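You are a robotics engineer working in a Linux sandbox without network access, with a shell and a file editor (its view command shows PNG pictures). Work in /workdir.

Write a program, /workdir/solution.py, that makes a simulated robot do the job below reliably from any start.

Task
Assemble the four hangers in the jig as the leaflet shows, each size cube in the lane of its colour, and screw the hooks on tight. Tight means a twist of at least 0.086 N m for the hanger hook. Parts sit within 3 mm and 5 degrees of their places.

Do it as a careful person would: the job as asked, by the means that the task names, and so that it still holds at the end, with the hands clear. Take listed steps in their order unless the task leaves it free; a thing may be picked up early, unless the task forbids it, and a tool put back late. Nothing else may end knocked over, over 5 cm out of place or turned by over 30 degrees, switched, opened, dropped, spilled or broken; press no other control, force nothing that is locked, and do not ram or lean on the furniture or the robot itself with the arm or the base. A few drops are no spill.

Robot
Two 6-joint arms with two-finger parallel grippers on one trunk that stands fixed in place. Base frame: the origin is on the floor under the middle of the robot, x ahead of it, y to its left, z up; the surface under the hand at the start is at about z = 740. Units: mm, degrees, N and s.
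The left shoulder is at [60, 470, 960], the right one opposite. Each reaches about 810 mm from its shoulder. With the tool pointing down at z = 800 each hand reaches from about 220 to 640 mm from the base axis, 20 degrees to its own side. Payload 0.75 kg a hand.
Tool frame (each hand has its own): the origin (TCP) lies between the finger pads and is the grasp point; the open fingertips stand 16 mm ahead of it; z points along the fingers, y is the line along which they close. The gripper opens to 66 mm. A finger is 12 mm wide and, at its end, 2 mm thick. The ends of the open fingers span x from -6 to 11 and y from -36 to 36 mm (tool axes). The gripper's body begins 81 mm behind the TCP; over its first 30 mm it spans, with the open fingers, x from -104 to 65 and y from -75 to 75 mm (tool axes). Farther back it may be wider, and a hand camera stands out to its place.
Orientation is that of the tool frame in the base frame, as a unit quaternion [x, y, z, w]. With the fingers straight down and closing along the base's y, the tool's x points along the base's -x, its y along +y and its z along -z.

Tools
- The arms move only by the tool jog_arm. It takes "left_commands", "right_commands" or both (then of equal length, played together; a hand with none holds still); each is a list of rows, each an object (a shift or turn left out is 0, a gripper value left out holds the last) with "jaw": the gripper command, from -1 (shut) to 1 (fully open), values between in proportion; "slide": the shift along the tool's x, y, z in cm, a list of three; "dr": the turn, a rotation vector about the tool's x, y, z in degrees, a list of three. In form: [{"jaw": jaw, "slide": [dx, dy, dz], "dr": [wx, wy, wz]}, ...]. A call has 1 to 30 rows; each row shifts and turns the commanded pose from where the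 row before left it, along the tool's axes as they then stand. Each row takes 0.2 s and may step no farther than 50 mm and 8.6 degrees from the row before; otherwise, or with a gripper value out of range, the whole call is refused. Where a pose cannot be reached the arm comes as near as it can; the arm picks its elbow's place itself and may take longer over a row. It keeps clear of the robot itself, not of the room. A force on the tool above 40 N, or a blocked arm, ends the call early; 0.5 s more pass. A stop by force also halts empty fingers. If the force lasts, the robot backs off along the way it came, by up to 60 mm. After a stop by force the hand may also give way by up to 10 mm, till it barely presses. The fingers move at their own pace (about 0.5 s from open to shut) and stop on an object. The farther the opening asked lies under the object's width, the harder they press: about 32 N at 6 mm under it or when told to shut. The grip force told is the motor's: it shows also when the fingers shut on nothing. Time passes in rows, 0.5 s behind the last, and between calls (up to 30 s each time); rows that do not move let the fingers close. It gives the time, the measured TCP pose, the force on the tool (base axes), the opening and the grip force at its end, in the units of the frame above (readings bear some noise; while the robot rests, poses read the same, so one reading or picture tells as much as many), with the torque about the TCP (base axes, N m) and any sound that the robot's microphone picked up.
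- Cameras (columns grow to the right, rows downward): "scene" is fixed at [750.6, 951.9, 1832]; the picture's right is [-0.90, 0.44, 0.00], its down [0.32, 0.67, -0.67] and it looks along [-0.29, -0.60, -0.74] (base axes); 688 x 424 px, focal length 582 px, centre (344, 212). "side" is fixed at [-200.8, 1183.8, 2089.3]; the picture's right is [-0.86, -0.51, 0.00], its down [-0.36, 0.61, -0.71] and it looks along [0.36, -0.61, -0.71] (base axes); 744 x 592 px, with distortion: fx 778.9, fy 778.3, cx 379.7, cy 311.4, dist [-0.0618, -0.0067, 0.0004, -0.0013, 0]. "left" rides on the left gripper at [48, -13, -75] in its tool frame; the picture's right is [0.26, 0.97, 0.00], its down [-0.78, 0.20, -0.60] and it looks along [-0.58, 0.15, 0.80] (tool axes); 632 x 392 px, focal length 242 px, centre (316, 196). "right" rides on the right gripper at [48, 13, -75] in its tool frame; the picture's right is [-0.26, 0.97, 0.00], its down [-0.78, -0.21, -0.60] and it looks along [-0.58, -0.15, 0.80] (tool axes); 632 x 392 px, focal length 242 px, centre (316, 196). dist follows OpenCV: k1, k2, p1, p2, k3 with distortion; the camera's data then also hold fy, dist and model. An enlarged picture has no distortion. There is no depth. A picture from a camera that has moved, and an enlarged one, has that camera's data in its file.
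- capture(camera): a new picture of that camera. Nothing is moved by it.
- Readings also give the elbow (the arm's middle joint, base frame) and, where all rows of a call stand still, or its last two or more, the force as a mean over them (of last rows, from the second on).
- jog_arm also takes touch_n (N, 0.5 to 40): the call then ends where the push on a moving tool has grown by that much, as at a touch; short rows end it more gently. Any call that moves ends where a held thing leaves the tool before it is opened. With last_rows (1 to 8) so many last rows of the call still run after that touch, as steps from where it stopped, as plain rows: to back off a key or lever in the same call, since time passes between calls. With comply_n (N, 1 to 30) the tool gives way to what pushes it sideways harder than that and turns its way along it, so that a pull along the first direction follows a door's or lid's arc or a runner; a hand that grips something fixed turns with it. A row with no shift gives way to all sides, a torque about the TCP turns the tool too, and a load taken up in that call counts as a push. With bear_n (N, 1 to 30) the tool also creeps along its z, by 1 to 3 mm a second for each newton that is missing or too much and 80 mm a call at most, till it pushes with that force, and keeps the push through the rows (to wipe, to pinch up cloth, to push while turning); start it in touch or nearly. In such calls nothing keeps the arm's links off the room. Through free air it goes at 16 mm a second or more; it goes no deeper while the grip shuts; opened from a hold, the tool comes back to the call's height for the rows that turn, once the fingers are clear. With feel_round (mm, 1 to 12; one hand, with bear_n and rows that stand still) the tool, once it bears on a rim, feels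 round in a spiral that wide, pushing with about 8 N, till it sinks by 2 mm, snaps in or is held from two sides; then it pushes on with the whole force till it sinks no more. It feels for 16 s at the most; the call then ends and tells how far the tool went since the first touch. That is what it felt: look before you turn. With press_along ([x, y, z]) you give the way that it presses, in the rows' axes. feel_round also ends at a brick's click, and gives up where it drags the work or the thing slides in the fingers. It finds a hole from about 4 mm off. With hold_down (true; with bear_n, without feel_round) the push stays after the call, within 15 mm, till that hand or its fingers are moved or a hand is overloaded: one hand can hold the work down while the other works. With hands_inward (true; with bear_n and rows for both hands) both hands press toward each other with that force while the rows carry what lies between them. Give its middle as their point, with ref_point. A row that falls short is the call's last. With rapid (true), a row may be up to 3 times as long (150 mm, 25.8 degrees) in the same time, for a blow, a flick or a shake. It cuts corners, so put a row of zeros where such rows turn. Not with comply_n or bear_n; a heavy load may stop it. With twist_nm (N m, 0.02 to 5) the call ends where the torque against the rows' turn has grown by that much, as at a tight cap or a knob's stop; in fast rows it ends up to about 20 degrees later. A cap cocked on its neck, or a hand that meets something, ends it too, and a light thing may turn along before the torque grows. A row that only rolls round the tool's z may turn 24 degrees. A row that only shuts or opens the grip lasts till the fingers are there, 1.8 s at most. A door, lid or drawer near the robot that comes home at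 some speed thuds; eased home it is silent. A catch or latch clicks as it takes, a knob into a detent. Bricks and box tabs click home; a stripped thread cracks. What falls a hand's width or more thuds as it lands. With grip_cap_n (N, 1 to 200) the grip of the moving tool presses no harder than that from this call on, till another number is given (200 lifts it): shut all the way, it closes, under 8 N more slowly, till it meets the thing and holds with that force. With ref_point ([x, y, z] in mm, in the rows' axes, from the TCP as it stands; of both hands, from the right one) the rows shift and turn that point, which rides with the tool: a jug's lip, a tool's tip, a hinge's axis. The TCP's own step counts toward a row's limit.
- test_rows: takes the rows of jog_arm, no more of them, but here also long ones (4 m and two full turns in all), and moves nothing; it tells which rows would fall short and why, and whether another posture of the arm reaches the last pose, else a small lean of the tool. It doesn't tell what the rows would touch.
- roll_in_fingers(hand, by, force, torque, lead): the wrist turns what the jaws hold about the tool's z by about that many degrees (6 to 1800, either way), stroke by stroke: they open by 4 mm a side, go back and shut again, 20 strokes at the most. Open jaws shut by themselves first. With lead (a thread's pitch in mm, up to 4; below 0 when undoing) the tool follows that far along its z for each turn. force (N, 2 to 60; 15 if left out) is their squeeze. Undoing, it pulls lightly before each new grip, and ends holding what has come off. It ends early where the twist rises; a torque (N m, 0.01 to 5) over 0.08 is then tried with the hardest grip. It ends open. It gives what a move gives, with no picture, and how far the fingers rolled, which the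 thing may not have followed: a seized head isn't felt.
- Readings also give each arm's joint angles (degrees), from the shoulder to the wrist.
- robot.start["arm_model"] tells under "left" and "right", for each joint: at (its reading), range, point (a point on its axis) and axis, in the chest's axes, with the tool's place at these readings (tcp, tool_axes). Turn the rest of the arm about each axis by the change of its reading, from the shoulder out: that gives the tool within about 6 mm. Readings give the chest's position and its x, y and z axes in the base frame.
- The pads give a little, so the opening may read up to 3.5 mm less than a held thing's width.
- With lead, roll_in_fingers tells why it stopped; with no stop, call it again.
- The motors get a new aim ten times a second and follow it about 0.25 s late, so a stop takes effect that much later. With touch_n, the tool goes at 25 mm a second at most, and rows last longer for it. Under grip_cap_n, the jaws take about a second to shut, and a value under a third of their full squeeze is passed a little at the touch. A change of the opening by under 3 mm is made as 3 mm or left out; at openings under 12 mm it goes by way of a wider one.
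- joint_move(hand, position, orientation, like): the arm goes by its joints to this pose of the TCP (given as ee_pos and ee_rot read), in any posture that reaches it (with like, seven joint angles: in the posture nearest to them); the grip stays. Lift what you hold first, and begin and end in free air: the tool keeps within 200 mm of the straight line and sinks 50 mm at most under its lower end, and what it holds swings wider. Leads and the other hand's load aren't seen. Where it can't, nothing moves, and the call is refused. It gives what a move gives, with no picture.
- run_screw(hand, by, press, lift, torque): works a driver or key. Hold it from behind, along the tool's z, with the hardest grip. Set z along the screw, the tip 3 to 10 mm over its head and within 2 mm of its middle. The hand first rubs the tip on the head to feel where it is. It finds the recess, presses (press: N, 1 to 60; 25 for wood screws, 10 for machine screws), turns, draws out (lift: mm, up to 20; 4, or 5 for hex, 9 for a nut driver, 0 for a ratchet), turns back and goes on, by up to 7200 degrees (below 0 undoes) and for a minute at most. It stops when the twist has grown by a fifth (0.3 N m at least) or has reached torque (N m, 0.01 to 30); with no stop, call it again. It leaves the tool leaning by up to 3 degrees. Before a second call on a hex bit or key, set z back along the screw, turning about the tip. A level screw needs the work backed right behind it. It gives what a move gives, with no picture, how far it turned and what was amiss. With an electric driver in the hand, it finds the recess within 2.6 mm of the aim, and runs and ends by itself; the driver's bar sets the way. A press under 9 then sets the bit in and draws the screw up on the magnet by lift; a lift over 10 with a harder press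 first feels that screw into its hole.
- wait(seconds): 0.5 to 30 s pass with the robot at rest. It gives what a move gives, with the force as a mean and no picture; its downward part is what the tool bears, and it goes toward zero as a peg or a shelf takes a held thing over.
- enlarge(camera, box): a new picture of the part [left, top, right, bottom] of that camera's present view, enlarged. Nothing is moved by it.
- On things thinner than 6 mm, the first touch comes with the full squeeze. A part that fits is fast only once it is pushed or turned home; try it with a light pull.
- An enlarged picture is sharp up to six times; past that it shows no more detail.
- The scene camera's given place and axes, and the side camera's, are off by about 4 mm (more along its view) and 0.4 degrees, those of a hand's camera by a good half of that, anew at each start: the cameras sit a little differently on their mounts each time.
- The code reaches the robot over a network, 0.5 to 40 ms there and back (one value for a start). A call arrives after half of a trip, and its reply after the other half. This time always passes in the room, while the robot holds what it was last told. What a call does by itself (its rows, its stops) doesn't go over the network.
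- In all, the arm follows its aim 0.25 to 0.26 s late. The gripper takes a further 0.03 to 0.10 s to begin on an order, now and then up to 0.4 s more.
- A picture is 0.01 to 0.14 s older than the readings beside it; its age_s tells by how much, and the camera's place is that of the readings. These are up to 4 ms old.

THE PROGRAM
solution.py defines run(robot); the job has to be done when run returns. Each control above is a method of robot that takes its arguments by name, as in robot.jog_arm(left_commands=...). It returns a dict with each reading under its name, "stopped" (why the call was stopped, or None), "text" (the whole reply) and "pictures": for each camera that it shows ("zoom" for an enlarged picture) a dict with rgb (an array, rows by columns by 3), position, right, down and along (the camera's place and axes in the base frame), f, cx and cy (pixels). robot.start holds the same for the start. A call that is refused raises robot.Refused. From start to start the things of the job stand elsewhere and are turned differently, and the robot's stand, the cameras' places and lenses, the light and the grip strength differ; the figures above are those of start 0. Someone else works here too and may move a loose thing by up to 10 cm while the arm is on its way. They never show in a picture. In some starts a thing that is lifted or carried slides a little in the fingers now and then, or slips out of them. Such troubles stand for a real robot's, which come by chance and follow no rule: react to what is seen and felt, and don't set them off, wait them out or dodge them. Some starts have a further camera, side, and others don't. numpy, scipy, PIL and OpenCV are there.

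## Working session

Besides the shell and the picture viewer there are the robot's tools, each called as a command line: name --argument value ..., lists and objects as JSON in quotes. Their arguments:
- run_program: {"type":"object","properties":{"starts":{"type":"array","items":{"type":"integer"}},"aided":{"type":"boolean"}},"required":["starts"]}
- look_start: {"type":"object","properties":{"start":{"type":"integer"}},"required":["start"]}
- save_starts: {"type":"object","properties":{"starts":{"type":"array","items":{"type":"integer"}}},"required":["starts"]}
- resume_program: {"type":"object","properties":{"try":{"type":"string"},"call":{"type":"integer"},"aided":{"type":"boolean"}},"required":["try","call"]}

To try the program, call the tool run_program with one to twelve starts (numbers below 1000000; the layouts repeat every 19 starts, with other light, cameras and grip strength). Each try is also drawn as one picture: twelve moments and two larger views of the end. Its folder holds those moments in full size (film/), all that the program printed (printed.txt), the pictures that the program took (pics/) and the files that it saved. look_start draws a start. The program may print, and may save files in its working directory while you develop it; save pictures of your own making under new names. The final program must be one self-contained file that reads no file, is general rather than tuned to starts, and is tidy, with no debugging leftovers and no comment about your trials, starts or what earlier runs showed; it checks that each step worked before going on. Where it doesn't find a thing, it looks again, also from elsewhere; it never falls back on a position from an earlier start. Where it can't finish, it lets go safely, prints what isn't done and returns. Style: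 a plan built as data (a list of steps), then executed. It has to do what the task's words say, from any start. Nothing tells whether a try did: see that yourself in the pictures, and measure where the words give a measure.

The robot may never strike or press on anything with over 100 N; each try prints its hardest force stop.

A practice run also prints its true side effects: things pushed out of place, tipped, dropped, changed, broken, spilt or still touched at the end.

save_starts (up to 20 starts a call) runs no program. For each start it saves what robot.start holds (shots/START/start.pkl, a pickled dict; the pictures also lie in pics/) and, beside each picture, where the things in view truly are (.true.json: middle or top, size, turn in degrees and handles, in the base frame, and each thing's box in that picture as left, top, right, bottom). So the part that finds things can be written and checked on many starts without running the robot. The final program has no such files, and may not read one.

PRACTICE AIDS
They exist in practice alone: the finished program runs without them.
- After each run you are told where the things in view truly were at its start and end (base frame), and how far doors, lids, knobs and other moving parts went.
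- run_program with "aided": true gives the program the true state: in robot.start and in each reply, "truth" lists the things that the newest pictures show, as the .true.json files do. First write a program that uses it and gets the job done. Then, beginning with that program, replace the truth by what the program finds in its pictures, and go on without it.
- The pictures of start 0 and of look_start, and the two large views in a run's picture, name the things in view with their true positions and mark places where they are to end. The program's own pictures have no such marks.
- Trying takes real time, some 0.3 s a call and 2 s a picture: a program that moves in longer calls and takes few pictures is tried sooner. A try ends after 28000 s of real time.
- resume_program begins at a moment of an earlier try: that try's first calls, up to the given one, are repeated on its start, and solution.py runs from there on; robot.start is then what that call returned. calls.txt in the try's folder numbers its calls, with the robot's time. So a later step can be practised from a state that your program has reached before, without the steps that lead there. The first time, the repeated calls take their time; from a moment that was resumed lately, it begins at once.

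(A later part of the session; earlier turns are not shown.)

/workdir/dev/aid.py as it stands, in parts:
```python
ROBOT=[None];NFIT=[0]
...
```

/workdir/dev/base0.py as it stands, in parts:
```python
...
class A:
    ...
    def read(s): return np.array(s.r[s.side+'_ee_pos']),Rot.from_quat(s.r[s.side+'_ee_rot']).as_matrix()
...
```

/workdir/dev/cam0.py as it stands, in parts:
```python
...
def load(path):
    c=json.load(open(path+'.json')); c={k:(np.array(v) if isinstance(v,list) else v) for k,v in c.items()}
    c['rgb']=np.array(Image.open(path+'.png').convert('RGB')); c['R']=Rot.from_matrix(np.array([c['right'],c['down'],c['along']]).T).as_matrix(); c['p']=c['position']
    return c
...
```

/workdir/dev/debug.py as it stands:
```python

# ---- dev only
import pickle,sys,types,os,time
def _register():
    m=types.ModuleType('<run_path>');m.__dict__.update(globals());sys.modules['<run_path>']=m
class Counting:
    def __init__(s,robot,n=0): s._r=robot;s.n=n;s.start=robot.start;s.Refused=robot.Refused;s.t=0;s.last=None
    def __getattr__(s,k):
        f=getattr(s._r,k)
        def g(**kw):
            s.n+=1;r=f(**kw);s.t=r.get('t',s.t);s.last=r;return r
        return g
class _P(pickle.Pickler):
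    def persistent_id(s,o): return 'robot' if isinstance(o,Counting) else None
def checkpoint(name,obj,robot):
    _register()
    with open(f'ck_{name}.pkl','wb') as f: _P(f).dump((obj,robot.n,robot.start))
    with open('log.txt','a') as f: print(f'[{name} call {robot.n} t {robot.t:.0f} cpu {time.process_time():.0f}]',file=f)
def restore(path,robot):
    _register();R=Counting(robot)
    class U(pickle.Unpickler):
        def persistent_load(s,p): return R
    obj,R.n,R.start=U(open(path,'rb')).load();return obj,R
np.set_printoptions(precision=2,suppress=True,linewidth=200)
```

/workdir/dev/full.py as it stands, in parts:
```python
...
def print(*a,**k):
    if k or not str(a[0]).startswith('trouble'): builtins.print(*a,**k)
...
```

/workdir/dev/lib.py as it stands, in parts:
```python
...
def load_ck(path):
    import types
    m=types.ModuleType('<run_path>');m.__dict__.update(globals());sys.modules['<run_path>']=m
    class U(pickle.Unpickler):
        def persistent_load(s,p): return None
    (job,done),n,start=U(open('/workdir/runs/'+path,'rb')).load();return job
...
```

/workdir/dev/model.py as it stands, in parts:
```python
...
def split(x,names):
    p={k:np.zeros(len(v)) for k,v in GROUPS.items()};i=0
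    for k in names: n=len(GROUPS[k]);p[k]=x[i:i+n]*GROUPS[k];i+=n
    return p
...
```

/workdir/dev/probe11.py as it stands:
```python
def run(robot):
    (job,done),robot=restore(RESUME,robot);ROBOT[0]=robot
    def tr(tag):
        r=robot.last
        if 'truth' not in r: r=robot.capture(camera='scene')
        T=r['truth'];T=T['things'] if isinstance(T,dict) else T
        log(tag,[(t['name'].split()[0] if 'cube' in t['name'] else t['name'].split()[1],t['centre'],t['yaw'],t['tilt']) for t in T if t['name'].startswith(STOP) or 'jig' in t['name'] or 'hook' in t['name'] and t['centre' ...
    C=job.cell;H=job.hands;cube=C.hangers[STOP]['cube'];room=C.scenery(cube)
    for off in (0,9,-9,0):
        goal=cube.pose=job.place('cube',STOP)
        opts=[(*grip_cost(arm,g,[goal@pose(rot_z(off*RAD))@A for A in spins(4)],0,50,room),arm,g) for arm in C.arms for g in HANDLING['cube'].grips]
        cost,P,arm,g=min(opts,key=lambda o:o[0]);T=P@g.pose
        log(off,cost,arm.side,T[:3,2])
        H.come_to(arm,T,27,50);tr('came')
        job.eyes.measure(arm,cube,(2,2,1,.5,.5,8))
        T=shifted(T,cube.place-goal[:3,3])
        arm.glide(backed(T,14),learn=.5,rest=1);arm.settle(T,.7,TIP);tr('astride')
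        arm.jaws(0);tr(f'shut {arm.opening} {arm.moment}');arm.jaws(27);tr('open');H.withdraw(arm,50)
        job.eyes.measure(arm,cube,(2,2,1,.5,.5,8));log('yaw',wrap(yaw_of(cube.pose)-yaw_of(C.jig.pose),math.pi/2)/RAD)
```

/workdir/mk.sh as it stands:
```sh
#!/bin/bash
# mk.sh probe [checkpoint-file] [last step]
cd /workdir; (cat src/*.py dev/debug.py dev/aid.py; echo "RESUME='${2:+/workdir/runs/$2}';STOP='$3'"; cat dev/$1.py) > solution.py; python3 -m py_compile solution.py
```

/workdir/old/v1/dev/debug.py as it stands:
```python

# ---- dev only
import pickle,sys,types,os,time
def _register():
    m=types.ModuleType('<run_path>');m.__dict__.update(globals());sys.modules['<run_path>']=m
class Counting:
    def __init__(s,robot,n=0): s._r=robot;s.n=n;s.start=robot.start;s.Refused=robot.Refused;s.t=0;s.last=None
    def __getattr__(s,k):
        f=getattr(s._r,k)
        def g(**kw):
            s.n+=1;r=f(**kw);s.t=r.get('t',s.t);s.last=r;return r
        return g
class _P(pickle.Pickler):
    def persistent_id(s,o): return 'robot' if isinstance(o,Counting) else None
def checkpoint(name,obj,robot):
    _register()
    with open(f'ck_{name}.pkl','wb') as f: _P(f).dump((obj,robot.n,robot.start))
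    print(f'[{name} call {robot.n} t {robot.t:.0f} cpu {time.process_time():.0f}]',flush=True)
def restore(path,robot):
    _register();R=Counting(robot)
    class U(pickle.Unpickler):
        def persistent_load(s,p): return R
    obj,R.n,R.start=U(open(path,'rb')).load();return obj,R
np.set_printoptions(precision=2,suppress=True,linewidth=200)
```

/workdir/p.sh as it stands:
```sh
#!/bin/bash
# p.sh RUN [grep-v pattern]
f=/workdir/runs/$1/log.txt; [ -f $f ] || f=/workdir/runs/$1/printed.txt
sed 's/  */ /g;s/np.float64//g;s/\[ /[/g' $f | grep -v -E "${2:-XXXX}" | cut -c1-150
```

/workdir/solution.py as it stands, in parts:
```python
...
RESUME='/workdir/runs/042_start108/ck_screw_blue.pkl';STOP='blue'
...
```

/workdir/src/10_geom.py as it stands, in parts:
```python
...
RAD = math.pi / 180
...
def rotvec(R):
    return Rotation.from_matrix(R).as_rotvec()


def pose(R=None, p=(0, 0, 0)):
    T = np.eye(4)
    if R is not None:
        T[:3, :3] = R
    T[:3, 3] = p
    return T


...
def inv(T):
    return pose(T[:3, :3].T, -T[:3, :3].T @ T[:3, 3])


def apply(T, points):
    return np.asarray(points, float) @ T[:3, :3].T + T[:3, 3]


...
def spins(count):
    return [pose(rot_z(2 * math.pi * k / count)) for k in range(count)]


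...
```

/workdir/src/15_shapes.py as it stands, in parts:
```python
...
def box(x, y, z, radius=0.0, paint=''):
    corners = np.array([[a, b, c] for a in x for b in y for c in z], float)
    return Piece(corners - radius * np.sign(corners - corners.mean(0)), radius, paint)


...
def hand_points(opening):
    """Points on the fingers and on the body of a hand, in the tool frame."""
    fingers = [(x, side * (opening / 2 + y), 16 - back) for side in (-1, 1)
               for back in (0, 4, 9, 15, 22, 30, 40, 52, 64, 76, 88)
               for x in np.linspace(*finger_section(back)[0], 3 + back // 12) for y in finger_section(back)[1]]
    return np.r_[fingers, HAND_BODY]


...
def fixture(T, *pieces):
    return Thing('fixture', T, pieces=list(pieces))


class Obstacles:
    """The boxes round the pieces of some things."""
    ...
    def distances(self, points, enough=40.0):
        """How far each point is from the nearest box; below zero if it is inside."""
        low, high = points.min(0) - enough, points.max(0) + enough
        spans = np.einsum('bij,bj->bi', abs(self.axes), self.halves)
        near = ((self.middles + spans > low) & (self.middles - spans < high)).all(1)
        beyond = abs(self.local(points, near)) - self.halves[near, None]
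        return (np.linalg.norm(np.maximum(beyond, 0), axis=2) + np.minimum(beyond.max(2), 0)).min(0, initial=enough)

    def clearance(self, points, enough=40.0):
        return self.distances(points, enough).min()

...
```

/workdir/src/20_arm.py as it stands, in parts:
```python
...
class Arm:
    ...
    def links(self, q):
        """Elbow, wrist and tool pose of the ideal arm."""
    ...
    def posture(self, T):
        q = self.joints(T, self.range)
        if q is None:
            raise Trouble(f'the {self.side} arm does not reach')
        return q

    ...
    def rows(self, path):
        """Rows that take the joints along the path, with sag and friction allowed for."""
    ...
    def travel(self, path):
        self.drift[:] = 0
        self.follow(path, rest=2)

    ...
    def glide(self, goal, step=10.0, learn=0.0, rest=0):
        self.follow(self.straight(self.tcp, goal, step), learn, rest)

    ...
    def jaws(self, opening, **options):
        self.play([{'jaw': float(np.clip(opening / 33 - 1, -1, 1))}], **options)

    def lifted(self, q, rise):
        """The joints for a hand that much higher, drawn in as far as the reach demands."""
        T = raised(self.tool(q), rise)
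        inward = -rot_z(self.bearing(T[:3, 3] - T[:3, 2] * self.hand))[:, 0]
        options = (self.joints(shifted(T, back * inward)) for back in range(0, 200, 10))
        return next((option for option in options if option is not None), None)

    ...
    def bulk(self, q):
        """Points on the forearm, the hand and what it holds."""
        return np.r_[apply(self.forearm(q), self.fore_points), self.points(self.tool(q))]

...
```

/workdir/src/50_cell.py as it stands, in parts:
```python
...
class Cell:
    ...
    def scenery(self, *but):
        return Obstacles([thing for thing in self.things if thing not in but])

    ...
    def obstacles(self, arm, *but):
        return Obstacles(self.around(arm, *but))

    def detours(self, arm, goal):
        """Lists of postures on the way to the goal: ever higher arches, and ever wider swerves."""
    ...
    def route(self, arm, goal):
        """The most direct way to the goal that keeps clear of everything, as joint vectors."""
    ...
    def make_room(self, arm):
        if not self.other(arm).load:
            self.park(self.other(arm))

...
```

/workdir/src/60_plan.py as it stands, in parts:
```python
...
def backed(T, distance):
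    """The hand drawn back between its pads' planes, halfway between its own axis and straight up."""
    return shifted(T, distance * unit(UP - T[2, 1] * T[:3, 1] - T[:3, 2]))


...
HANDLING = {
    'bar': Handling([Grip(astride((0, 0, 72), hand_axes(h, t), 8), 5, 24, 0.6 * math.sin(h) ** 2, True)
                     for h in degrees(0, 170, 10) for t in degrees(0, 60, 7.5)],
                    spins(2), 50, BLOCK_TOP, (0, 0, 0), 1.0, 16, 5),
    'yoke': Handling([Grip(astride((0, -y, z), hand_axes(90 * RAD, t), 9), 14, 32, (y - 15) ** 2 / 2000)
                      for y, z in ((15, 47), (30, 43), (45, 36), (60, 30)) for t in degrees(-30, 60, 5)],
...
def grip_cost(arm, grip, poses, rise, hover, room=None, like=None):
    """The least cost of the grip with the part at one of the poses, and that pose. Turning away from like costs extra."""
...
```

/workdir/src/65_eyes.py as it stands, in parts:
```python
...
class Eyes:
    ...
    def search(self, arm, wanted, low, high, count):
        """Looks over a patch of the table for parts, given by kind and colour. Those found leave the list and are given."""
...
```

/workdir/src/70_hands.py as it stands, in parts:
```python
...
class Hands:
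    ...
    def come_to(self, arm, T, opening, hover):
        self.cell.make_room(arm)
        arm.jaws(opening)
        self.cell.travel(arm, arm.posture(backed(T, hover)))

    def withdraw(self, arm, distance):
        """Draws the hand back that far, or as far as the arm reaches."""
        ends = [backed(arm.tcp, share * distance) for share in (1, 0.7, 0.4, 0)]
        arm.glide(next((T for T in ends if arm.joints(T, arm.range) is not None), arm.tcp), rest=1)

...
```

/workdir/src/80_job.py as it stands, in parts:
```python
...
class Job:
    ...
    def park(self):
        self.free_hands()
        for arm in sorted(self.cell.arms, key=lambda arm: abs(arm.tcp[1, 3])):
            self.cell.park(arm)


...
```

```bash
cd /workdir; cat runs/044_start108/log.txt; cat > /tmp/t3.py <<'P'
exec(open('/workdir/dev/lib.py').read())
job=load_ck('042_start108/ck_screw_blue.pkl');C=job.cell
cube=C.hangers['blue']['cube'];room=C.scenery(cube);goal=cube.pose
opts=[(*grip_cost(arm,g,[goal@A for A in spins(4)],0,50,room),arm,g) for arm in C.arms for g in HANDLING['cube'].grips]
opts.sort(key=lambda o:o[0])
for cost,P,arm,g in opts[:8]:
    if P is None: break
    T=P@g.pose;q=arm.posture(backed(T,50));print(cost,arm.side,T[:3,2],T[:3,1],C.obstacles(arm).clearance(arm.bulk(q)),C.obstacles(arm).clearance(arm.bulk(arm.q)))
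P
python3 /tmp/t3.py; cat src/15_shapes.py | sed -n 1,189p
```

```text
    0 1008 f0 0 0.888840935918757 right [ 0.07  0.86 -0.5 ]
0.888840935918757 right [ 0.07  0.86 -0.5 ] [-1.    0.08  0.  ] 18.092259685039306 37.05063871545568
1.0302208259694434 right [ 0.07  0.82 -0.57] [ 1.   -0.08  0.  ] 17.373322544969025 37.05063871545568
1.4037558337246665 right [ 0.07  0.82 -0.57] [-1.    0.08  0.  ] 17.278076326208314 37.05063871545568
1.535461137973475 right [ 0.7  -0.06 -0.71] [0.08 1.   0.  ] 15.797603619437911 37.05063871545568
1.5795712393855192 right [ 0.76 -0.06 -0.64] [0.08 1.   0.  ] 16.13537933338234 37.05063871545568
2.2049215622406444 right [ 0.06  0.76 -0.64] [ 1.   -0.08  0.  ] 16.773381833444102 37.05063871545568


# ---------------------------------------------------------------- shapes

COLOURS = ('red', 'yellow', 'green', 'blue')
LANES = dict(zip(COLOURS, (-105.0, -35.0, 35.0, 105.0)))    # across the jig; its y runs along the lanes
SIZES = dict(zip(COLOURS, ('2Y', '4Y', '6Y', '8Y')))
LABELS = np.array([[-119.85, -58.75, 0], [-49.75, -59.0, 0], [20.4, -58.25, 0], [90.5, -58.15, 0]])
TABLE_Z, TRAY_Z, FLOOR_Z = 740.0, 752.0, 766.2
BLOCK_TOP = 24.0        # this and the next heights are above the jig's floor
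BAR_TOP, YOKE_TOP, CUBE_TOP, STUD_TOP = 12.0, 70.0, 86.0, 94.0
LOOP_TOP, THREAD, PITCH = 73.0, 4.5, 0.8        # of a hook: the middle of its topmost wire, how far it screws down


@dataclass
class Piece:
    """A convex piece of a thing: the hull of its corners, padded by a radius."""
    corners: np.ndarray
    radius: float = 0.0
    paint: str = ''

    def moved(self, T):
        return Piece(apply(T, self.corners), self.radius, self.paint)


def box(x, y, z, radius=0.0, paint=''):
    corners = np.array([[a, b, c] for a in x for b in y for c in z], float)
    return Piece(corners - radius * np.sign(corners - corners.mean(0)), radius, paint)


def rod(a, b, radius, paint='chrome'):
    return Piece(np.array([a, b], float), radius, paint)


def ring(radius, z, sides=24):
    a = np.arange(sides) * 2 * math.pi / sides
    return np.c_[radius * np.cos(a), radius * np.sin(a), np.full(sides, z)]


YOKE = np.array([[0, 34, 58], [13, 32.3, 58], [30, 30, 54], [52, 20.2, 44.2], [75, 10, 34], [97.5, 0, 24],
                 [121, 0, 13.5], [125, 0, 9]])      # along it, underside, top
HOOK_WIRE = [(0, 0, 18), (0, 0, 27.4)] + [(20.4 * math.cos(a), 0, 52.3 + 20.4 * math.sin(a))
                                          for a in (35.3 * np.arange(8) - 56) * RAD]


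def yoke_pieces():
    return [Piece(np.array([[x, side * s[0], z] for x in (-7, 7) for s in pair for z in s[1:]]), 0, 'wood')
            for side in (-1, 1) for pair in zip(YOKE, YOKE[1:])] + [Piece(ring(3.2, 58), 0, 'hole')]


def cube_pieces(colour=''):
    return [box((-8, 8), (-8, 8), (-8, 8), 1.45, colour), Piece(ring(3.2, 8), 0, 'hole'), Piece(ring(3.2, -8)[::-1], 0, 'hole')]


def hook_pieces():
    return ([Piece(np.r_[ring(6.5, 0), ring(6.5, 14.8)], 0, 'chrome'), Piece(np.r_[ring(6.5, 14.8), ring(3, 18)], 0, 'cone')]
            + [rod(a, b, 1.83) for a, b in zip(HOOK_WIRE, HOOK_WIRE[1:])])


def bench_pieces():
    """The table, the tray with its racks, the leaflet and the bin, from the middle of the bars' rack."""
    racks = [box((-102, 102), (y + 103 * side, y + 135 * side), (TRAY_Z, TRAY_Z + 14))
             for y in (0, -606) for side in (-1, 1)]
    leaflet = [box((x, 330), (-590, -125), (TABLE_Z, z)) for x, z in ((104, 754), (120, 790), (140, 850), (180, 920), (230, 1010))]
    return [box((-212, 103), (-744, 138), (TABLE_Z - 20, TRAY_Z)), box((-258, 700), (-950, 600), (0, TABLE_Z)),
            box((-10, 400), (-950, -768), (TABLE_Z, 812)), box((-258, 700), (-1000, -945), (0, 1500))] + racks + leaflet


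def jig_pieces():
    gaps = [-124.5] + [x + d for x in LANES.values() for d in (-7.5, 7.5)] + [124.5]
    ends = [box(x, y, (0, BLOCK_TOP)) for side in (-1, 1)
            for x, y in [((-124.5, 124.5), (127 * side, 134 * side))]
            + [(pair, (104 * side, 126 * side)) for pair in zip(gaps[::2], gaps[1::2])]]
    return [box((-128, 128), (-135, 135), (TRAY_Z - FLOOR_Z, 0))] + ends


# A part's origin is on its axis, at its foot; a cube's is in its middle.
SHAPES = {
    'bar': [box((-7, 7), (y - 29, y + 29), (0, BAR_TOP), 2.2, 'wood') for y in np.linspace(-96, 96, 5)]
           + [rod((0, 0, BAR_TOP), (0, 0, STUD_TOP - 10), 2.5),
              Piece(np.r_[ring(2.5, STUD_TOP - 10), ring(2.5, STUD_TOP)], 0, 'thread')],
    'yoke': yoke_pieces(),
    'cube': cube_pieces(),
    'hook': hook_pieces(),
    'jig': jig_pieces(),
    'bench': bench_pieces(),
}
PATCHES = [box((x - 21, x + 21), (30, 90), (0,), 0, colour) for colour, x in LANES.items()]
STICKERS = [box((x - 7, x + 7), (y - 11, y + 11), (0,), 0, 'label') for x, y, _ in LABELS]
TRAY = [box((-212, 103), (y, y + 63), (TABLE_Z, TRAY_Z), 0, 'tray') for y in range(-744, 138, 63)] + SHAPES['bench'][4:8]


def grid(x, y, z, spacing):
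    axes = [np.linspace(*span, 2 + int((span[1] - span[0]) / spacing)) for span in (x, y, z)]
    points = np.stack(np.meshgrid(*axes), -1).reshape(-1, 3)
    return points[((points == points.min(0)) | (points == points.max(0))).any(1)]


def finger_section(back):
    """A finger's extent along the tool's x, and outward from the pad's tip, that far behind its end."""
    return (max(-3 - 0.35 * back, -28), min(7.5 + 0.28 * back, 28)), (0.1 * back, min(2 + 0.42 * back, 27))


def finger_pieces(opening):
    backs = (0, 2, 4, 7, 10, 14, 19, 25, 32, 40, 50, 62, 75)
    slices = [(finger_section(b)[0], (0.1 * a, finger_section(b)[1][1]), (16 - b, 16 - a)) for a, b in zip(backs, backs[1:])]
    return [box(x, side * (opening / 2 + np.array(y)), z) for side in (-1, 1)
            for x, y, z in slices + [((-28, 24), (7, 48), (-80, -50))]]


@lru_cache(None)
def hand_points(opening):
    """Points on the fingers and on the body of a hand, in the tool frame."""
    fingers = [(x, side * (opening / 2 + y), 16 - back) for side in (-1, 1)
               for back in (0, 4, 9, 15, 22, 30, 40, 52, 64, 76, 88)
               for x in np.linspace(*finger_section(back)[0], 3 + back // 12) for y in finger_section(back)[1]]
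    return np.r_[fingers, HAND_BODY]


HAND_BOXES = [((-24, 26), (-78, 78), (-114, -79)), ((28, 67), (-25, 25), (-96, -72)),
              ((-106, -40), (-24, 24), (-135, -79)), ((-38, 38), (-34, 34), (-235, -130))]
HAND_BODY = np.concatenate([grid(*spans, spacing) for spans, spacing in zip(HAND_BOXES, (17, 14, 24, 26))])


@lru_cache(None)
def part_points(kind):
    """Points on a part, in its own frame."""
    points = []
    for piece in SHAPES[kind]:
        low, high = piece.corners.min(0) - piece.radius, piece.corners.max(0) + piece.radius
        points.append(piece.corners if kind in ('yoke', 'hook') else grid(*zip(low, high), 16))
    return np.unique(np.concatenate(points), axis=0)


@dataclass(eq=False)
class Thing:
    kind: str
    pose: np.ndarray
    colour: str = ''
    pieces: list = None
    astray: bool = False        # it has fallen or been moved, and may lie anyhow

    def __post_init__(self):
        self.pieces = self.pieces or (cube_pieces(self.colour) if self.colour else SHAPES[self.kind])

    @property
    def place(self):
        return self.pose[:3, 3]


def fixture(T, *pieces):
    return Thing('fixture', T, pieces=list(pieces))


class Obstacles:
    """The boxes round the pieces of some things."""

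    def __init__(self, things):
        found = [(thing.pose, piece.corners.min(0) - piece.radius, piece.corners.max(0) + piece.radius)
                 for thing in things for piece in thing.pieces]
        self.axes = np.array([T[:3, :3] for T, _, _ in found])
        self.middles = np.array([apply(T, (low + high) / 2) for T, low, high in found])
        self.halves = np.array([(high - low) / 2 for _, low, high in found])

    def local(self, points, chosen=slice(None)):
        return (points[None] - self.middles[chosen, None]) @ self.axes[chosen]

    def distances(self, points, enough=40.0):
        """How far each point is from the nearest box; below zero if it is inside."""
        low, high = points.min(0) - enough, points.max(0) + enough
        spans = np.einsum('bij,bj->bi', abs(self.axes), self.halves)
        near = ((self.middles + spans > low) & (self.middles - spans < high)).all(1)
        beyond = abs(self.local(points, near)) - self.halves[near, None]
        return (np.linalg.norm(np.maximum(beyond, 0), axis=2) + np.minimum(beyond.max(2), 0)).min(0, initial=enough)

    def clearance(self, points, enough=40.0):
        return self.distances(points, enough).min()

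    def passage(self, eye, points):
        """Where the lines from the eye to the points enter and leave each box, as shares of their lengths."""
        start = self.local(eye[None])
        way = self.local(points) - start + 1e-9
        a, b = (-self.halves[:, None] - start) / way, (self.halves[:, None] - start) / way
        return np.minimum(a, b).max(2), np.maximum(a, b).min(2)

    def hide(self, eye, points):
        """Which of the points cannot be seen from the eye."""
        enter, leave = self.passage(eye, points)
        return ((enter < leave) & (leave > 0) & (enter < 1 - 2 / np.linalg.norm(points - eye, axis=1))).any(0)
```

```bash
cd /workdir; cat >> /tmp/t3.py <<'P'
cost,P,arm,g=opts[0];T=P@g.pose;q=arm.posture(backed(T,50));print(arm.q/RAD,q/RAD)
ar,sw=C.detours(arm,q);print(len(ar),len(sw));print([arm.lifted(q,r) is not None for r in (10,20,40,80)])
room=C.obstacles(arm)
for via in ar:
    path=[]
    for a,b in zip([arm.q]+via,via+[q]): path+=[a+s*(b-a) for s in np.linspace(0,1,8)]
    print(np.array([room.clearance(arm.bulk(x),27) for x in path]).round())
import time;t=time.time()
for i in range(100): room.clearance(arm.bulk(q),27)
print((time.time()-t)/100)
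P
python3 /tmp/t3.py | tail -n +7
```

```text
[36.6  40.1  56.19 -3.99 48.69 88.19] [ 20.33  53.78  54.66  60.83  60.41 -94.11]
11 120
[True, True, True, True]
[27. 13.  0.  7. 18. 20. 14. 18.]
[27. 15.  3.  7. 17. 14. 11. 17. 17. 17. 17. 18. 18. 17. 18. 18.]
[27. 18.  8.  6. 16. 14. 12. 19. 19. 18. 18. 18. 18. 18. 18. 18.]
[27. 22. 14. 13. 20. 14. 14. 27. 27. 23. 20. 18. 18. 18. 18. 18.]
[27. 27. 27. 27. 27. 27. 27. 27. 27. 27. 27. 27. 22. 18. 24. 27. 27. 27. 26. 21. 18. 18. 18. 18.]
[27. 27. 27. 27. 27. 27. 27. 27. 27. 27. 27. 27. 27. 27. 27. 27. 27. 27. 27. 27. 21. 18. 18. 18.]
[27. 27. 27. 27. 27. 27. 27. 27. 27. 27. 27. 27. 27. 27. 27. 27. 27. 27. 27. 27. 25. 20. 18. 18.]
[27. 27. 27. 27. 27. 27. 27. 27. 27. 27. 27. 27. 27. 27. 27. 27. 27. 27. 27. 27. 27. 22. 19. 18.]
[27. 27. 27. 27. 27. 27. 27. 27. 27. 27. 27. 27. 27. 27. 27. 27. 27. 27. 27. 27. 27. 27. 19. 18.]
[27. 27. 27. 27. 27. 27. 27. 27. 27. 27. 27. 27. 27. 27. 27. 27. 27. 27. 27. 27. 27. 27. 18. 18.]
[27. 27. 27. 27. 27. 27. 27. 27. 27. 27. 27. 27. 27. 27. 27. 27. 27. 27. 27. 27. 27. 27. 19. 18.]
0.0015536260604858399
```

```bash
cd /workdir; cat >> /tmp/t3.py <<'P'
for o in (66,27):
    arm.opening=o
    try: print(len(C.route(arm,q)))
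    except Trouble as e: print(e)
    print([ (room.clearance(arm.bulk(x))) for x in (arm.q,q)])
    d=room.distances(arm.bulk(q));print(arm.bulk(q)[d.argmin()],d.min())
P
python3 /tmp/t3.py | tail -n 6; cat runs/044_start108/calls.txt | tail -3
```

```text
34
[np.float64(37.05063871545568), np.float64(18.092259685039306)]
[ 640.8  -102.83  890.51] 18.092259685039306
no clear way for the right arm
[np.float64(23.882127642022123), np.float64(5.14691349507247)]
[ 621.37 -101.21  890.51] 5.14691349507247
1007 1424.5 s jog_arm
1008 1426.3 s jog_arm
1009 1427.2 s jog_arm
```

```bash
cd /workdir; python3 - <<'P'
s=open('dev/probe11.py').read()
s=s.replace("H.come_to(arm,T,27,50)","C.make_room(arm);arm.jaws(27);C.travel(arm,arm.posture(T@pose(p=(0,0,-60))))").replace("arm.glide(backed(T,14)","arm.glide(T@pose(p=(0,0,-16))").replace("H.withdraw(arm,50)","arm.glide(T@pose(p=(0,0,-60)),rest=1)")
open('dev/probe11.py','w').write(s)
P
./mk.sh probe11 042_start108/ck_screw_blue.pkl blue
```

```text
(no output)
```

resume_program --try "042_start108" --call 1008 --aided true

```text
start 108: the program ran to its end; ended at 1498 s after 51 calls; force stops 0; side effects: none; picture: runs/045_start108/film.png
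truly, at the start (base frame, mm): hanger jig middle [515.0, -70.0, 771.0], turned -90.0 degrees; hanger bar middle [485.0, 233.0, 799.0], turned -90.0 degrees; hanger yoke middle [485.0, -373.0, 781.0], turned -90.0 degrees; red size cube middle [391.0, 325.0, 760.0], turned -179.0 degrees; hanger bar middle [540.0, 233.0, 799.0], turned -90.0 degrees; hanger yoke middle [540.0, -373.0, 781.0], turned -90.0 degrees; yellow size cube middle [374.0, 188.0, 760.0], turned 113.0 degrees; hanger bar middle [595.0, 233.0, 799.0], turned -90.0 degrees; hanger yoke middle [595.0, -373.0, 781.0], turned -90.0 degrees; green size cube middle [361.0, 338.0, 760.0], turned 83.0 degrees; hanger bar middle [650.0, 233.0, 799.0], turned -90.0 degrees; hanger yoke middle [650.0, -373.0, 781.0], turned -90.0 degrees; blue size cube middle [409.0, 427.0, 748.0], turned -164.0 degrees; hanger hook middle [405.0, -275.0, 789.0], turned 0.0 degrees; hanger hook middle [405.0, -343.0, 789.0], turned 0.0 degrees; hanger hook middle [405.0, -411.0, 789.0], turned 0.0 degrees
truly, at the end (base frame, mm): hanger jig middle [503.0, -74.0, 771.0], turned -94.0 degrees; hanger bar middle [399.0, -66.0, 813.0], turned -94.0 degrees; hanger yoke middle [538.0, -76.0, 807.0], turned -94.0 degrees; red size cube middle [399.0, -66.0, 844.0], turned 176.0 degrees; hanger bar middle [469.0, -72.0, 813.0], turned -95.0 degrees; hanger yoke middle [469.0, -71.0, 807.0], turned -94.0 degrees; yellow size cube middle [468.0, -72.0, 844.0], turned -6.0 degrees; hanger bar middle [538.0, -77.0, 813.0], turned -95.0 degrees; hanger yoke middle [608.0, -83.0, 807.0], turned -95.0 degrees; green size cube middle [538.0, -76.0, 844.0], turned 85.0 degrees; hanger bar middle [608.0, -83.0, 813.0], turned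 -95.0 degrees; hanger yoke middle [399.0, -66.0, 807.0], turned -94.0 degrees; blue size cube middle [608.0, -82.0, 844.0], turned 179.0 degrees; hanger hook middle [608.0, -83.0, 889.0], turned -23.0 degrees; hanger hook middle [405.0, -343.0, 789.0], turned 0.0 degrees; hanger hook middle [405.0, -411.0, 789.0], turned 0.0 degrees
```

```bash
cd /workdir; ./p.sh 045_start108 | sed "s/'//g;s/\.0\([],]\)/\1/g" | sed 's/\[(jig, \[[^]]*\], /(/' | cut -c1-170
```

```text
 0 1008 f0 0 0.888840935918757 right [0.07 0.86 -0.5 ]
 1436 1011 f0 came (-95, 0), (blue, [608, -82, 844], 168, 0), (hook, [608, -82, 889], -27, 0)]
 1436 1012 f1 measure cube [0.45 1.01 1.34] [-0.04 -0.03 -2.86] 0.77 108 
 1442 1017 f1 astride (-95, 0), (blue, [608, -82, 844], 168, 0), (hook, [608, -82, 889], -27, 0)]
 1443 1018 f1 shut 15.8 [0.01 -0.04 -0.28] (-95, 0), (blue, [608, -82, 844], 171, 0), (hook, [608, -82.
 1444 1019 f1 open (-95, 0), (blue, [608, -82, 844], 171, 0), (hook, [608, -82, 889], -24, 0)]
 1446 1021 f2 measure cube [-0.02 0.13 -0.33] [-0.04 -0.11 1.52] 0.74 112 
 1446 1021 f2 yaw -1.346769899774215
 1446 1021 f2 9 1.1728586895496245 right [0.71 0.05 -0.71]
 1455 1024 f2 came (-95, 0), (blue, [608, -82, 844], 171, 0), (hook, [608, -82, 889], -24, 0)]
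 1455 1025 f3 measure cube [1.43 1.18 -0.32] [0.36 -0.09 -1.78] 0.79 112 
 1461 1030 f3 astride (-95, 0), (blue, [609, -82, 844], 171, 0), (hook, [609, -82, 889], -24, 0)]
 1462 1031 f3 shut 15.4 [-0.17 0.03 -0.17] (-94, 0), (blue, [610, -82, 844], -177, 2), (hook, [611, -83
 1463 1032 f3 open (-94, 0), (blue, [608, -82, 844], -177, 0), (hook, [608, -83, 889], -23, 0)]
 1466 1034 f4 measure cube [-0.4 -1.31 0.02] [-0.74 0. 0.9 ] 0.72 118 
 1466 1034 f4 yaw -0.8760540045455381
 1466 1034 f4 -9 0.6797764807891329 right [0.21 0.84 -0.5 ]
 1475 1037 f4 came (-94, 0), (blue, [608, -82, 844], -177, 0), (hook, [608, -83, 889], -23, 0)]
 1475 1038 f5 measure cube [0.49 0.45 1.21] [-0.28 0.09 7.02] 0.71 116 
 1480 1043 f5 astride (-94, 0), (blue, [608, -82, 844], -177, 0), (hook, [608, -83, 889], -23, 0)
 1481 1044 f5 shut 18.7 [0.02 0. 0.17] (-94, 0), (blue, [608, -82, 844], -177, 0), (hook, [608, -83, 
 1482 1045 f5 open (-94, 0), (blue, [608, -82, 844], -177, 0), (hook, [608, -83, 889], -23, 0)]
 1485 1047 f6 measure cube [0.18 -0.15 0.04] [-0.31 0.05 -0.29] 0.67 116 
 1485 1047 f6 yaw 6.730171027576035
 1485 1047 f6 0 0.888840935918757 right [0.07 0.86 -0.5 ]
 1488 1049 f6 came (-94, 0), (blue, [608, -82, 844], -177, 0), (hook, [608, -83, 889], -23, 0)]
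 1488 1050 f7 measure cube [0.68 0.8 1.15] [0.01 0.07 7.08] 0.67 112 
 1493 1055 f7 astride (-94, 0), (blue, [608, -82, 844], -177, 0), (hook, [608, -83, 889], -23, 0)
 1494 1056 f7 shut 15.6 [0.06 -0.1 0.05] (-94, 0), (blue, [608, -82, 844], 179, 0), (hook, [608, -83,
 1495 1057 f7 open (-94, 0), (blue, [608, -82, 844], 179, 0), (hook, [608, -83, 889], -23, 0)]
 1498 1059 f8 measure cube [-0.11 0.61 -0.02] [0.02 -0.14 0.91] 0.51 113 
 1498 1059 f8 yaw 7.987058904872451
```

```bash
cd /workdir; awk '$1>=425 && $1<=456' runs/042_start101/moves.txt | sed 's/  */ /g' | cut -c1-170; ./p.sh 042_start101 | grep -A14 -m1 "ERROR" | cut -c1-120
```

```text
 426 l glide n 3 dt 1.2 q [ 11.7 19.5 132.3 5.6 33. 39.9] miss [-0.01 -0.12 -0.33 -0.05 0.57 -0.19] mm [ 1.1 -0.3 1.5] F [-0.1 -0.1 0.9]
 427 l glide n 1 dt 0.8 q [ 11.8 19.6 132.3 5.6 33. 39.9] miss [ 0. -0.09 -0.34 -0.07 0.58 -0.18] mm [ 1. -0.3 1.3] F [0. 0.5 1.8]
 428 l take n 1 dt 0.9 q [ 11.8 19.6 132.3 5.2 32.8 40.9] miss [ 0.09 -0.09 -0.29 -0.46 0.42 0.79] mm [1.1 0. 1.1] F [0.3 1.1 8.8]
 429 l glide n 5 dt 1.5 q [ 11.9 14.9 132. 4.2 37.4 42.1] miss [ 0.06 0.09 -0.15 -0.32 -0.25 0.37] mm [ 1.8 0.1 -0.2] F [-0.3 0.3 -2.8]
 431 l set_dow n 5 dt 1.7 q [ 14.5 14. 126.4 3.3 44. 41.8] miss [ 0.23 0.25 -0.61 -0.36 0.34 0.55] mm [ 2.4 -1.1 0.6] F [-1.5 0.1 0.2]
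 433 l free_ha n 1 dt 0.8 q [ 14.5 14. 126.4 3.3 44. 41.8] miss [ 0.24 0.26 -0.63 -0.36 0.33 0.55] mm [ 2.6 -1.2 0.6] F [-0.9 1.2 0.4]
 434 l glide n 1 dt 0.7 q [ 14.5 14. 126.1 3.3 44.4 41.8] miss [ 0.01 -0. -0.35 0. 0.41 0.01] mm [ 1.1 -0.4 1.2] F [-1.2 0.2 0. ]
 435 l let_go n 1 dt 0.7 q [ 14.5 14. 126. 3.3 44.4 41.8] miss [ 0. 0. -0.36 0. 0.4 0.01] mm [ 1.2 -0.4 1.2] F [0. 0.2 0.2]
 436 l glide n 9 dt 2.3 q [ 14.2 7.4 122.5 2.9 54.6 42.1] miss [-0.09 0.41 -0.72 0.19 0.44 -0.4 ] mm [ 2.6 -0.8 0.6] F [-0.3 0.5 -2.5]
 437 l scout n 1 dt 0.9 q [ 14.3 7.2 122.5 2.5 54.6 42.5] miss [-0.02 0.21 -0.74 -0.24 0.41 0.03] mm [ 3.3 -0.1 1.7] F [ 1.3 -1. -1. ]
 438 l travel n10 dt 2.8 q [ 12.4 -5.1 122.5 10. 83.1 11.3] miss [-0.01 0.11 -0.48 -0.21 0.08 0.08] mm [2.5 0.2 1.2] F [ 0.9 0. -0.5]
 440 l travel n 8 dt 2.1 q [23.3 15.2 93.8 11. 91.3 15.9] miss [-0.03 0.41 -0.52 -0.16 0.38 0.05] mm [ 1.4 0.2 -0.2] F [-2.7 1.4 -1. ]
 442 l travel n15 dt 2.8 q [ 54.6 -46.2 152.5 -18.4 81.7 15.9] miss [ -6.39 11.29 -10.41 5.27 1.24 -1.01] mm [ 7.5 -28.3 29.4] F [ 0.7 -1.2 1.4]
 444 l travel n16 dt 3.7 q [ 4.3 27.4 75. -10. 103. -43.1] miss [-2.93 5.58 -8.65 2.48 8.44 2.28] mm [ 9.4 10.2 3.7] F [-3.5 -0.4 0.3]
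 446 l travel n16 dt 3.8 q [ 17.8 -36. 149. 24.2 61.1 -5.6] miss [ 6.13 5.05 -8.37 -0.91 2.82 15.71] mm [ 18.8 -22.6 28.1] F [1.4 0.2 0.9]
 448 l travel n18 dt 4.1 q [ 20.5 44.1 45.9 3.8 117.4 -10.8] miss [ -4.57 10.28 -17.84 4.3 11.7 3.22] mm [31.9 10.9 3.9] F [-4.4 2.1 -1.1]
 450 l examine n 1 dt 3.4 q [ 20.6 44.5 45.4 3.6 117.9 -10.8] miss [ -4.48 10.65 -18.35 4.08 12.13 3.24] mm [32.1 10.9 3.4] F [-4.7 2.7 0. ]
 451 l travel n13 dt 1.0 q [ 18. 50.8 32.7 5.8 125.5 -8.3] miss [ 6.37 36.35 -68.79 6.27 38.16 5.77] mm [125.4 -98. 42.5] F [-5.1 1.7 -1.6]
 453 l travel n21 dt 0.0 q [ 18. 50.8 32.7 5.8 125.5 -8.3] miss [-29.28 46.71 -93.45 33.46 55.94 -50.13] mm [207.7 -32.8 74.5] F [-5.1 1.7 -1.6]
 455 l scout n 1 dt 0.8 q [ 18. 50.9 32.6 5.8 125.5 -8.3] miss [-29.26 46.78 -93.62 33.52 55.96 -50.15] mm [207.9 -33.2 74.6] F [-5.4 2.3 -1.6]
 456 l travel n23 dt 0.0 q [ 18. 50.9 32.6 5.8 125.5 -8.3] miss [-30.32 7.71 -11.37 20.72 30.66 38.22] mm [ 47.7 209.3 2.9] F [-5.4 2.3 -1.6]
 629 453 f249 ERROR Traceback (most recent call last):
 File "solution.py", line 2428, in attempt
 job.recover()
 ~~~~~~~~~~~^^
 File "solution.py", line 2384, in recover
 self.free_hands()
 ~~~~~~~~~~~~~~~^^
 File "solution.py", line 2380, in free_hands
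 self.hands.put_back(arm)
 ~~~~~~~~~~~~~~~~~~~^^^^^
 File "solution.py", line 2164, in put_back
 self.check(arm)
 ~~~~~~~~~~^^^^^
 File "solution.py", line 2007, in check
 self.eyes.lose(part)
```

```bash
cd /workdir; n=$(grep -m1 "steps farther" runs/042_start98/log.txt | awk '{print $2}'); echo $n; awk -v n=$n '$1>=n-8 && $1<=n+2' runs/042_start98/moves.txt | sed 's/  */ /g' | cut -c1-170; python3 - <<'P'
import re,glob
# largest joint misses over all runs
for f in sorted(glob.glob('/workdir/runs/04[2]*/moves.txt'))+sorted(glob.glob('/workdir/runs/036*/moves.txt')):
    out=[]
    for l in open(f):
        m=re.search(r'miss \[([^\]]*)\]',l);v=[abs(float(x)) for x in m.group(1).split()]
        if max(v[:5])>6: out.append(int(l.split()[0]))
    print(f.split('/')[-2],len(out),out[:12])
P
```

```text
677
 669 l travel n12 dt 1.8 q [ 45.1 -37.6 148.6 -13.5 82.1 -8.2] miss [-12.64 21.29 -15.04 5.4 -1.14 -25.61] mm [ 28.2 -38. 32.3] F [ 2.4 -0.6 1.4]
 671 l travel n14 dt 3.3 q [ 36.9 35.3 72.6 7. 110.9 -17. ] miss [ 8.8 19.87 -20.99 3.14 15.41 -1.37] mm [ -3.4 -78.9 -33.2] F [-2.6 3. -0.5]
 673 l travel n15 dt 1.3 q [ 43.2 51.2 52.4 11. 125.4 -18. ] miss [ 38.61 45.55 -57.51 18.4 39.23 25.07] mm [ -19.5 -315.7 -44. ] F [-3.5 3.9 -0.4]
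 675 l travel n27 dt 0.8 q [ 43.2 51.5 51.9 11.2 125.5 -18. ] miss [ -30.31 107.78 -111.08 31.09 47.82 -27.52] mm [ 186.9 -265.5 -14.8] F [-4. 3.3 -0.7]
 677 l travel n25 dt 0.0 q [ 43.2 51.5 51.9 11.2 125.5 -18. ] miss [ 49.61 84.75 -93.21 7.31 50.98 -2.07] mm [ 129.4 -324.1 -40.4] F [-4. 3.3 -0.7]
 679 l travel n27 dt 1.0 q [ 43.3 51.8 51.6 11.3 125.6 -17.9] miss [ 39.02 70.35 -63.42 7.46 40.18 -23.59] mm [ 19.2 -284.8 -137.7] F [-4.2 3.3 -0.2]
042_start100 0 []
042_start101 159 [442, 444, 446, 448, 450, 451, 453, 455, 456, 458, 459, 461]
042_start102 0 []
042_start104 0 []
042_start108 0 []
042_start111 0 []
042_start113 0 []
042_start95 0 []
042_start97 0 []
042_start98 38 [669, 671, 673, 675, 677, 679, 685, 699, 715, 728, 729, 731]
036_start1 0 []
036_start11 0 []
036_start12 0 []
036_start14 0 []
036_start15 0 []
036_start4 0 []
```

```bash
cd /workdir; cat > dev/probe11.py <<'P'
def run(robot):
    (job,done),robot=restore(RESUME,robot);ROBOT[0]=robot
    C=job.cell;arm=C.left;C.park(arm)
    rnd=np.random.default_rng(0);out=[];shown=0
    while len(out)<260:
        q=np.array([rnd.uniform(-30,90),rnd.uniform(-70,30),rnd.uniform(132,172),rnd.uniform(-60,60),rnd.uniform(10,110),rnd.uniform(-120,120)])*RAD
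        T=arm.links(q)[2]
        if T[2,2]>-.45 or C.obstacles(arm).clearance(arm.bulk(q))<5: continue
        path=np.linspace(arm.aim,q,30);rows=[]
        for a,b in zip(path,path[1:]):
            m=inv(arm.links(a)[2])@arm.links(b)[2];rows.append({'slide':(m[:3,3]/10).tolist(),'dr':(rotvec(m[:3,:3])/RAD).tolist()})
        r=robot.test_rows(left_commands=rows)
        out.append((arm.aim.copy(),q,r['text']))
    pickle.dump(out,open('reach.pkl','wb'))
    q=np.array([61,-57.5,163,-23.7,80.5,17])*RAD
    print(robot.jog_arm(left_commands=arm.rows(list(np.linspace(arm.q,q,20))))['text'])
    print(robot.jog_arm(left_commands=[{},{}])['text'][:600])
P
./mk.sh probe11 042_start108/ck_screw_blue.pkl blue
```

```text
(no output)
```

resume_program --try "042_start108" --call 1008

```text
start 108: the program ran to its end; ended at 1443 s after 262 calls; force stops 0; side effects: none; picture: runs/046_start108/film.png
truly, at the start (base frame, mm): hanger jig middle [515.0, -70.0, 771.0], turned -90.0 degrees; hanger bar middle [485.0, 233.0, 799.0], turned -90.0 degrees; hanger yoke middle [485.0, -373.0, 781.0], turned -90.0 degrees; red size cube middle [391.0, 325.0, 760.0], turned -179.0 degrees; hanger bar middle [540.0, 233.0, 799.0], turned -90.0 degrees; hanger yoke middle [540.0, -373.0, 781.0], turned -90.0 degrees; yellow size cube middle [374.0, 188.0, 760.0], turned 113.0 degrees; hanger bar middle [595.0, 233.0, 799.0], turned -90.0 degrees; hanger yoke middle [595.0, -373.0, 781.0], turned -90.0 degrees; green size cube middle [361.0, 338.0, 760.0], turned 83.0 degrees; hanger bar middle [650.0, 233.0, 799.0], turned -90.0 degrees; hanger yoke middle [650.0, -373.0, 781.0], turned -90.0 degrees; blue size cube middle [409.0, 427.0, 748.0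], turned -164.0 degrees; hanger hook middle [405.0, -275.0, 789.0], turned 0.0 degrees; hanger hook middle [405.0, -343.0, 789.0], turned 0.0 degrees; hanger hook middle [405.0, -411.0, 789.0], turned 0.0 degrees
truly, at the end (base frame, mm): hanger jig middle [503.0, -74.0, 771.0], turned -95.0 degrees; hanger bar middle [399.0, -66.0, 813.0], turned -95.0 degrees; hanger yoke middle [538.0, -76.0, 807.0], turned -94.0 degrees; red size cube middle [399.0, -66.0, 844.0], turned 176.0 degrees; hanger bar middle [469.0, -72.0, 813.0], turned -95.0 degrees; hanger yoke middle [469.0, -71.0, 807.0], turned -95.0 degrees; yellow size cube middle [468.0, -72.0, 844.0], turned -6.0 degrees; hanger bar middle [538.0, -77.0, 813.0], turned -95.0 degrees; hanger yoke middle [608.0, -82.0, 807.0], turned -95.0 degrees; green size cube middle [538.0, -76.0, 844.0], turned 85.0 degrees; hanger bar middle [608.0, -82.0, 813.0], turned -95.0 degrees; hanger yoke middle [399.0, -66.0, 807.0], turned -95.0 degrees; blue size cube middle [608.0, -82.0, 844.0], turned 168.0 degrees; hanger hook middle [608.0, -82.0, 889.0], turned -27.0 degrees; hanger hook middle [405.0, -343.0, 789.0], turned 0.0 degrees; hanger hook middle [405.0, -411.0, 789.0], turned 0.0 degrees
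t: 1442.3
left_ee_pos: [159.1, 450.7, 928.7]
left_ee_rot: [0.357, 0.916, 0.171, 0.069]
left_ft_force: [0.3, -0.7, 0.2]
left_moment: [0.01, 0.07, 0.03]
left_finger_gap: 27.3
left_gripper_force: 0.0
left_joint angles: [55.6, -52.8, 0.0, 157.1, -21.1, 81.2, 17.2]
left_elbow: [-55.0, 637.1, 1189.0]
left hand out of reach, approached as far as the arm can: row 19 (row 19: the arm would meet the robot's body; short by 10.0 mm and 3.0 degrees)
right_ee_pos: [588.1, -90.2, 959.8]
right_ee_rot: [0.403, 0.864, 0.252, 0.167]
right_ft_force: [1.3, 0.5, -0.6]
right_moment: [0.03, -0.04, 0.01]
right_finger_gap: 27.5
right_gripper_force: 0.1
right_joint angles: [36.6, 39.7, 0.0, 56.0, -3.9, 49.3, 88.2]
right_elbow: [250.0, -328.2, 1153.1]
left joints allow a turn about the tool's z of: [10.0, -40.0]
chest position: [0.0, -0.2, 960.2]
chest axes: [[1.0, 0.0, 0.0], [0.0, 1.0, 0.0], [0.0, 0.0, 1.0]]
t: 1443.2
left_ee_pos: [159.0, 450.8, 928.6]
left_ee_rot: [0.357, 0.916, 0.173, 0.068]
left_ft_force: [-0.2, -0.1, 0.8]
left_mean force: [0.35, -1.02, 0.93]
left_moment: [0.04, 0.04, 0.03]
left_finger_gap: 27.3
left_gripper_force: 0.0
left_joint angles: [55.6, -52.8, 0.0, 157.1, -21.1, 81.2, 17.2]
left_elbow: [-55.0, 637.1, 1189.0]
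right_ee_pos: [588.1, -90.2, 960.0]
right_ee_rot: [0.403, 0.864, 0.252, 0.167]
right_ft_force: [1.2, 1.1, -0.2]
right_mean force: [0.95, 0.69, -0.42]
right_moment: [0.0, -0.05, -0.02]
right_finger_gap: 27.5
right_gripper_force: 0.0
right_joint angles: [36.6, 39.6, 0
```

```bash
cd /workdir; cat > /tmp/t4.py <<'P'
exec(open('/workdir/dev/lib.py').read())
import re
job=load_ck('042_start108/ck_screw_blue.pkl');C=job.cell;arm=C.left
D=pickle.load(open('/workdir/runs/046_start108/reach.pkl','rb'))
from collections import Counter
print(Counter(re.sub(r'[\d.,\- ]+',' ',t)[:150] for _,_,t in D).most_common(5))
print([t for _,_,t in D if 'body' in t][0][:500])
res=[]
for a,q,t in D:
    m=re.search(r'row (\d+): the arm would meet',t);path=np.linspace(a,q,30)
    def feat(x):
        T=arm.links(x)[2];P=apply(T,hand_points(27));d=np.linalg.norm(P[:,:2]-arm.shoulder[:2],axis=1)
        w=arm.links(x)[1]
        return d.min(),np.linalg.norm(w[:2]-arm.shoulder[:2]),x[2]/RAD,P[:,0].min()
    res.append((bool(m),*feat(path[int(m.group(1))] if m else q)))
res=np.array(res)
for k in (1,2,3,4):
    print(k,'hit',np.percentile(res[res[:,0]==1,k],[0,10,50,90,100]),'free',np.percentile(res[res[:,0]==0,k],[0,10,50,90,100]))
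print(res[:,0].sum())
P
python3 /tmp/t4.py
```

```text
[('every row is in reach', 201), ("left hand would fall short: row (row : the arm would meet the robot's body; short by mm and degrees; no clear posture reaches the last pose from here)", 32), ("left hand would fall short: row (row : the arm would meet the robot's body; short by mm and degrees; no clear posture reaches the last pose from here;", 27)]
left hand would fall short: row 28, 29 (row 28: the arm would meet the robot's body; short by 4.0 mm and 2.0 degrees; no clear posture reaches the last pose from here; it does with the tool turned by [-7.0, 13.0, 1.0] degrees about the base axes)
1 hit [ 2.22  8.91 40.33 70.96 81.46] free [  1.36   8.21  84.9  178.56 234.69]
2 hit [ 47.55  65.45 131.85 188.13 216.62] free [ 13.32  61.72 155.69 245.05 291.19]
3 hit [143.54 146.65 152.47 164.5  166.56] free [132.02 133.72 145.46 160.28 171.28]
4 hit [-45.98  -3.51  66.72 112.68 141.43] free [-112.57    5.71   94.48  204.11  291.46]
59.0
```

```bash
cd /workdir; cat >> /tmp/t4.py <<'P'
print(arm.shoulder,arm.upper,arm.fore,arm.hand,arm.bend/RAD)
for top in (900,940,980,1020,1060):
  for half in (50,):
    room=Obstacles([fixture(pose(p=arm.shoulder*(1,1,0)),box((-half,half),(-half,half),(838,top)))])
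    r=[]
    for a,q,t in D:
        m=re.search(r'row (\d+): the arm would meet',t);path=np.linspace(a,q,30)
        x=path[int(m.group(1))] if m else q
        r.append((bool(m),room.clearance(apply(arm.links(x)[2],hand_points(27)),200)))
    r=np.array(r);print(top,'hit',np.percentile(r[r[:,0]==1,1],[0,50,90,100]),'free',np.percentile(r[r[:,0]==0,1],[0,2,5,10,25,50]))
P
python3 /tmp/t4.py | tail -6; python3 - <<'P'
import re,glob,numpy as np
K=[]
for f in glob.glob('/workdir/runs/04[2]*/moves.txt')+glob.glob('/workdir/runs/036*/moves.txt'):
    if '101' in f or '98' in f: continue
    for l in open(f):
        m=re.search(r' q \[([^\]]*)\]',l);v=[float(x) for x in m.group(1).split()]
        if v[2]>141: K.append((l.split()[2],round(v[2])))
print(len(K),K[::max(1,len(K)//30)])
P
```

```text
[ 60. 470. 960.] 305.87966588186276 299.94494494823545 199.72355895086588 11.226265871239288
900 hit [12.39 31.6  54.16 77.33] free [ 25.37  35.33  38.85  46.9   77.77 116.53]
940 hit [-12.93  10.53  31.67  44.55] free [ 4.27 10.16 16.06 30.15 59.46 97.89]
980 hit [-25.31  -4.62  20.55  31.71] free [-15.28  -6.47   0.68  14.41  43.43  83.34]
1020 hit [-36.86  -9.32  11.57  31.43] free [-39.64 -20.43  -8.28  -2.31  24.72  61.3 ]
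1060 hit [-46.43 -12.93  11.57  31.43] free [-42.74 -30.11 -21.95 -11.96  12.5   49.59]
43 [('travel', 152), ('travel', 146), ('travel', 148), ('travel', 142), ('travel', 149), ('travel', 153), ('travel', 145), ('travel', 158), ('travel', 147), ('travel', 143), ('travel', 152), ('travel', 149), ('travel', 152), ('travel', 148), ('travel', 149), ('travel', 151), ('travel', 148), ('travel', 142), ('travel', 148), ('travel', 148), ('scout', 148), ('travel', 146), ('travel', 145), ('come_to', 145), ('travel', 158), ('travel', 145), ('examine', 145), ('travel', 147), ('travel', 153), ('scout', 153), ('travel', 157), ('travel', 143), ('watch', 143), ('travel', 143), ('travel', 148), ('glide', 146), ('glide', 145), ('glide', 145), ('glide', 145), ('take', 145), ('glide', 146), ('travel', 151), ('travel', 157)]
```

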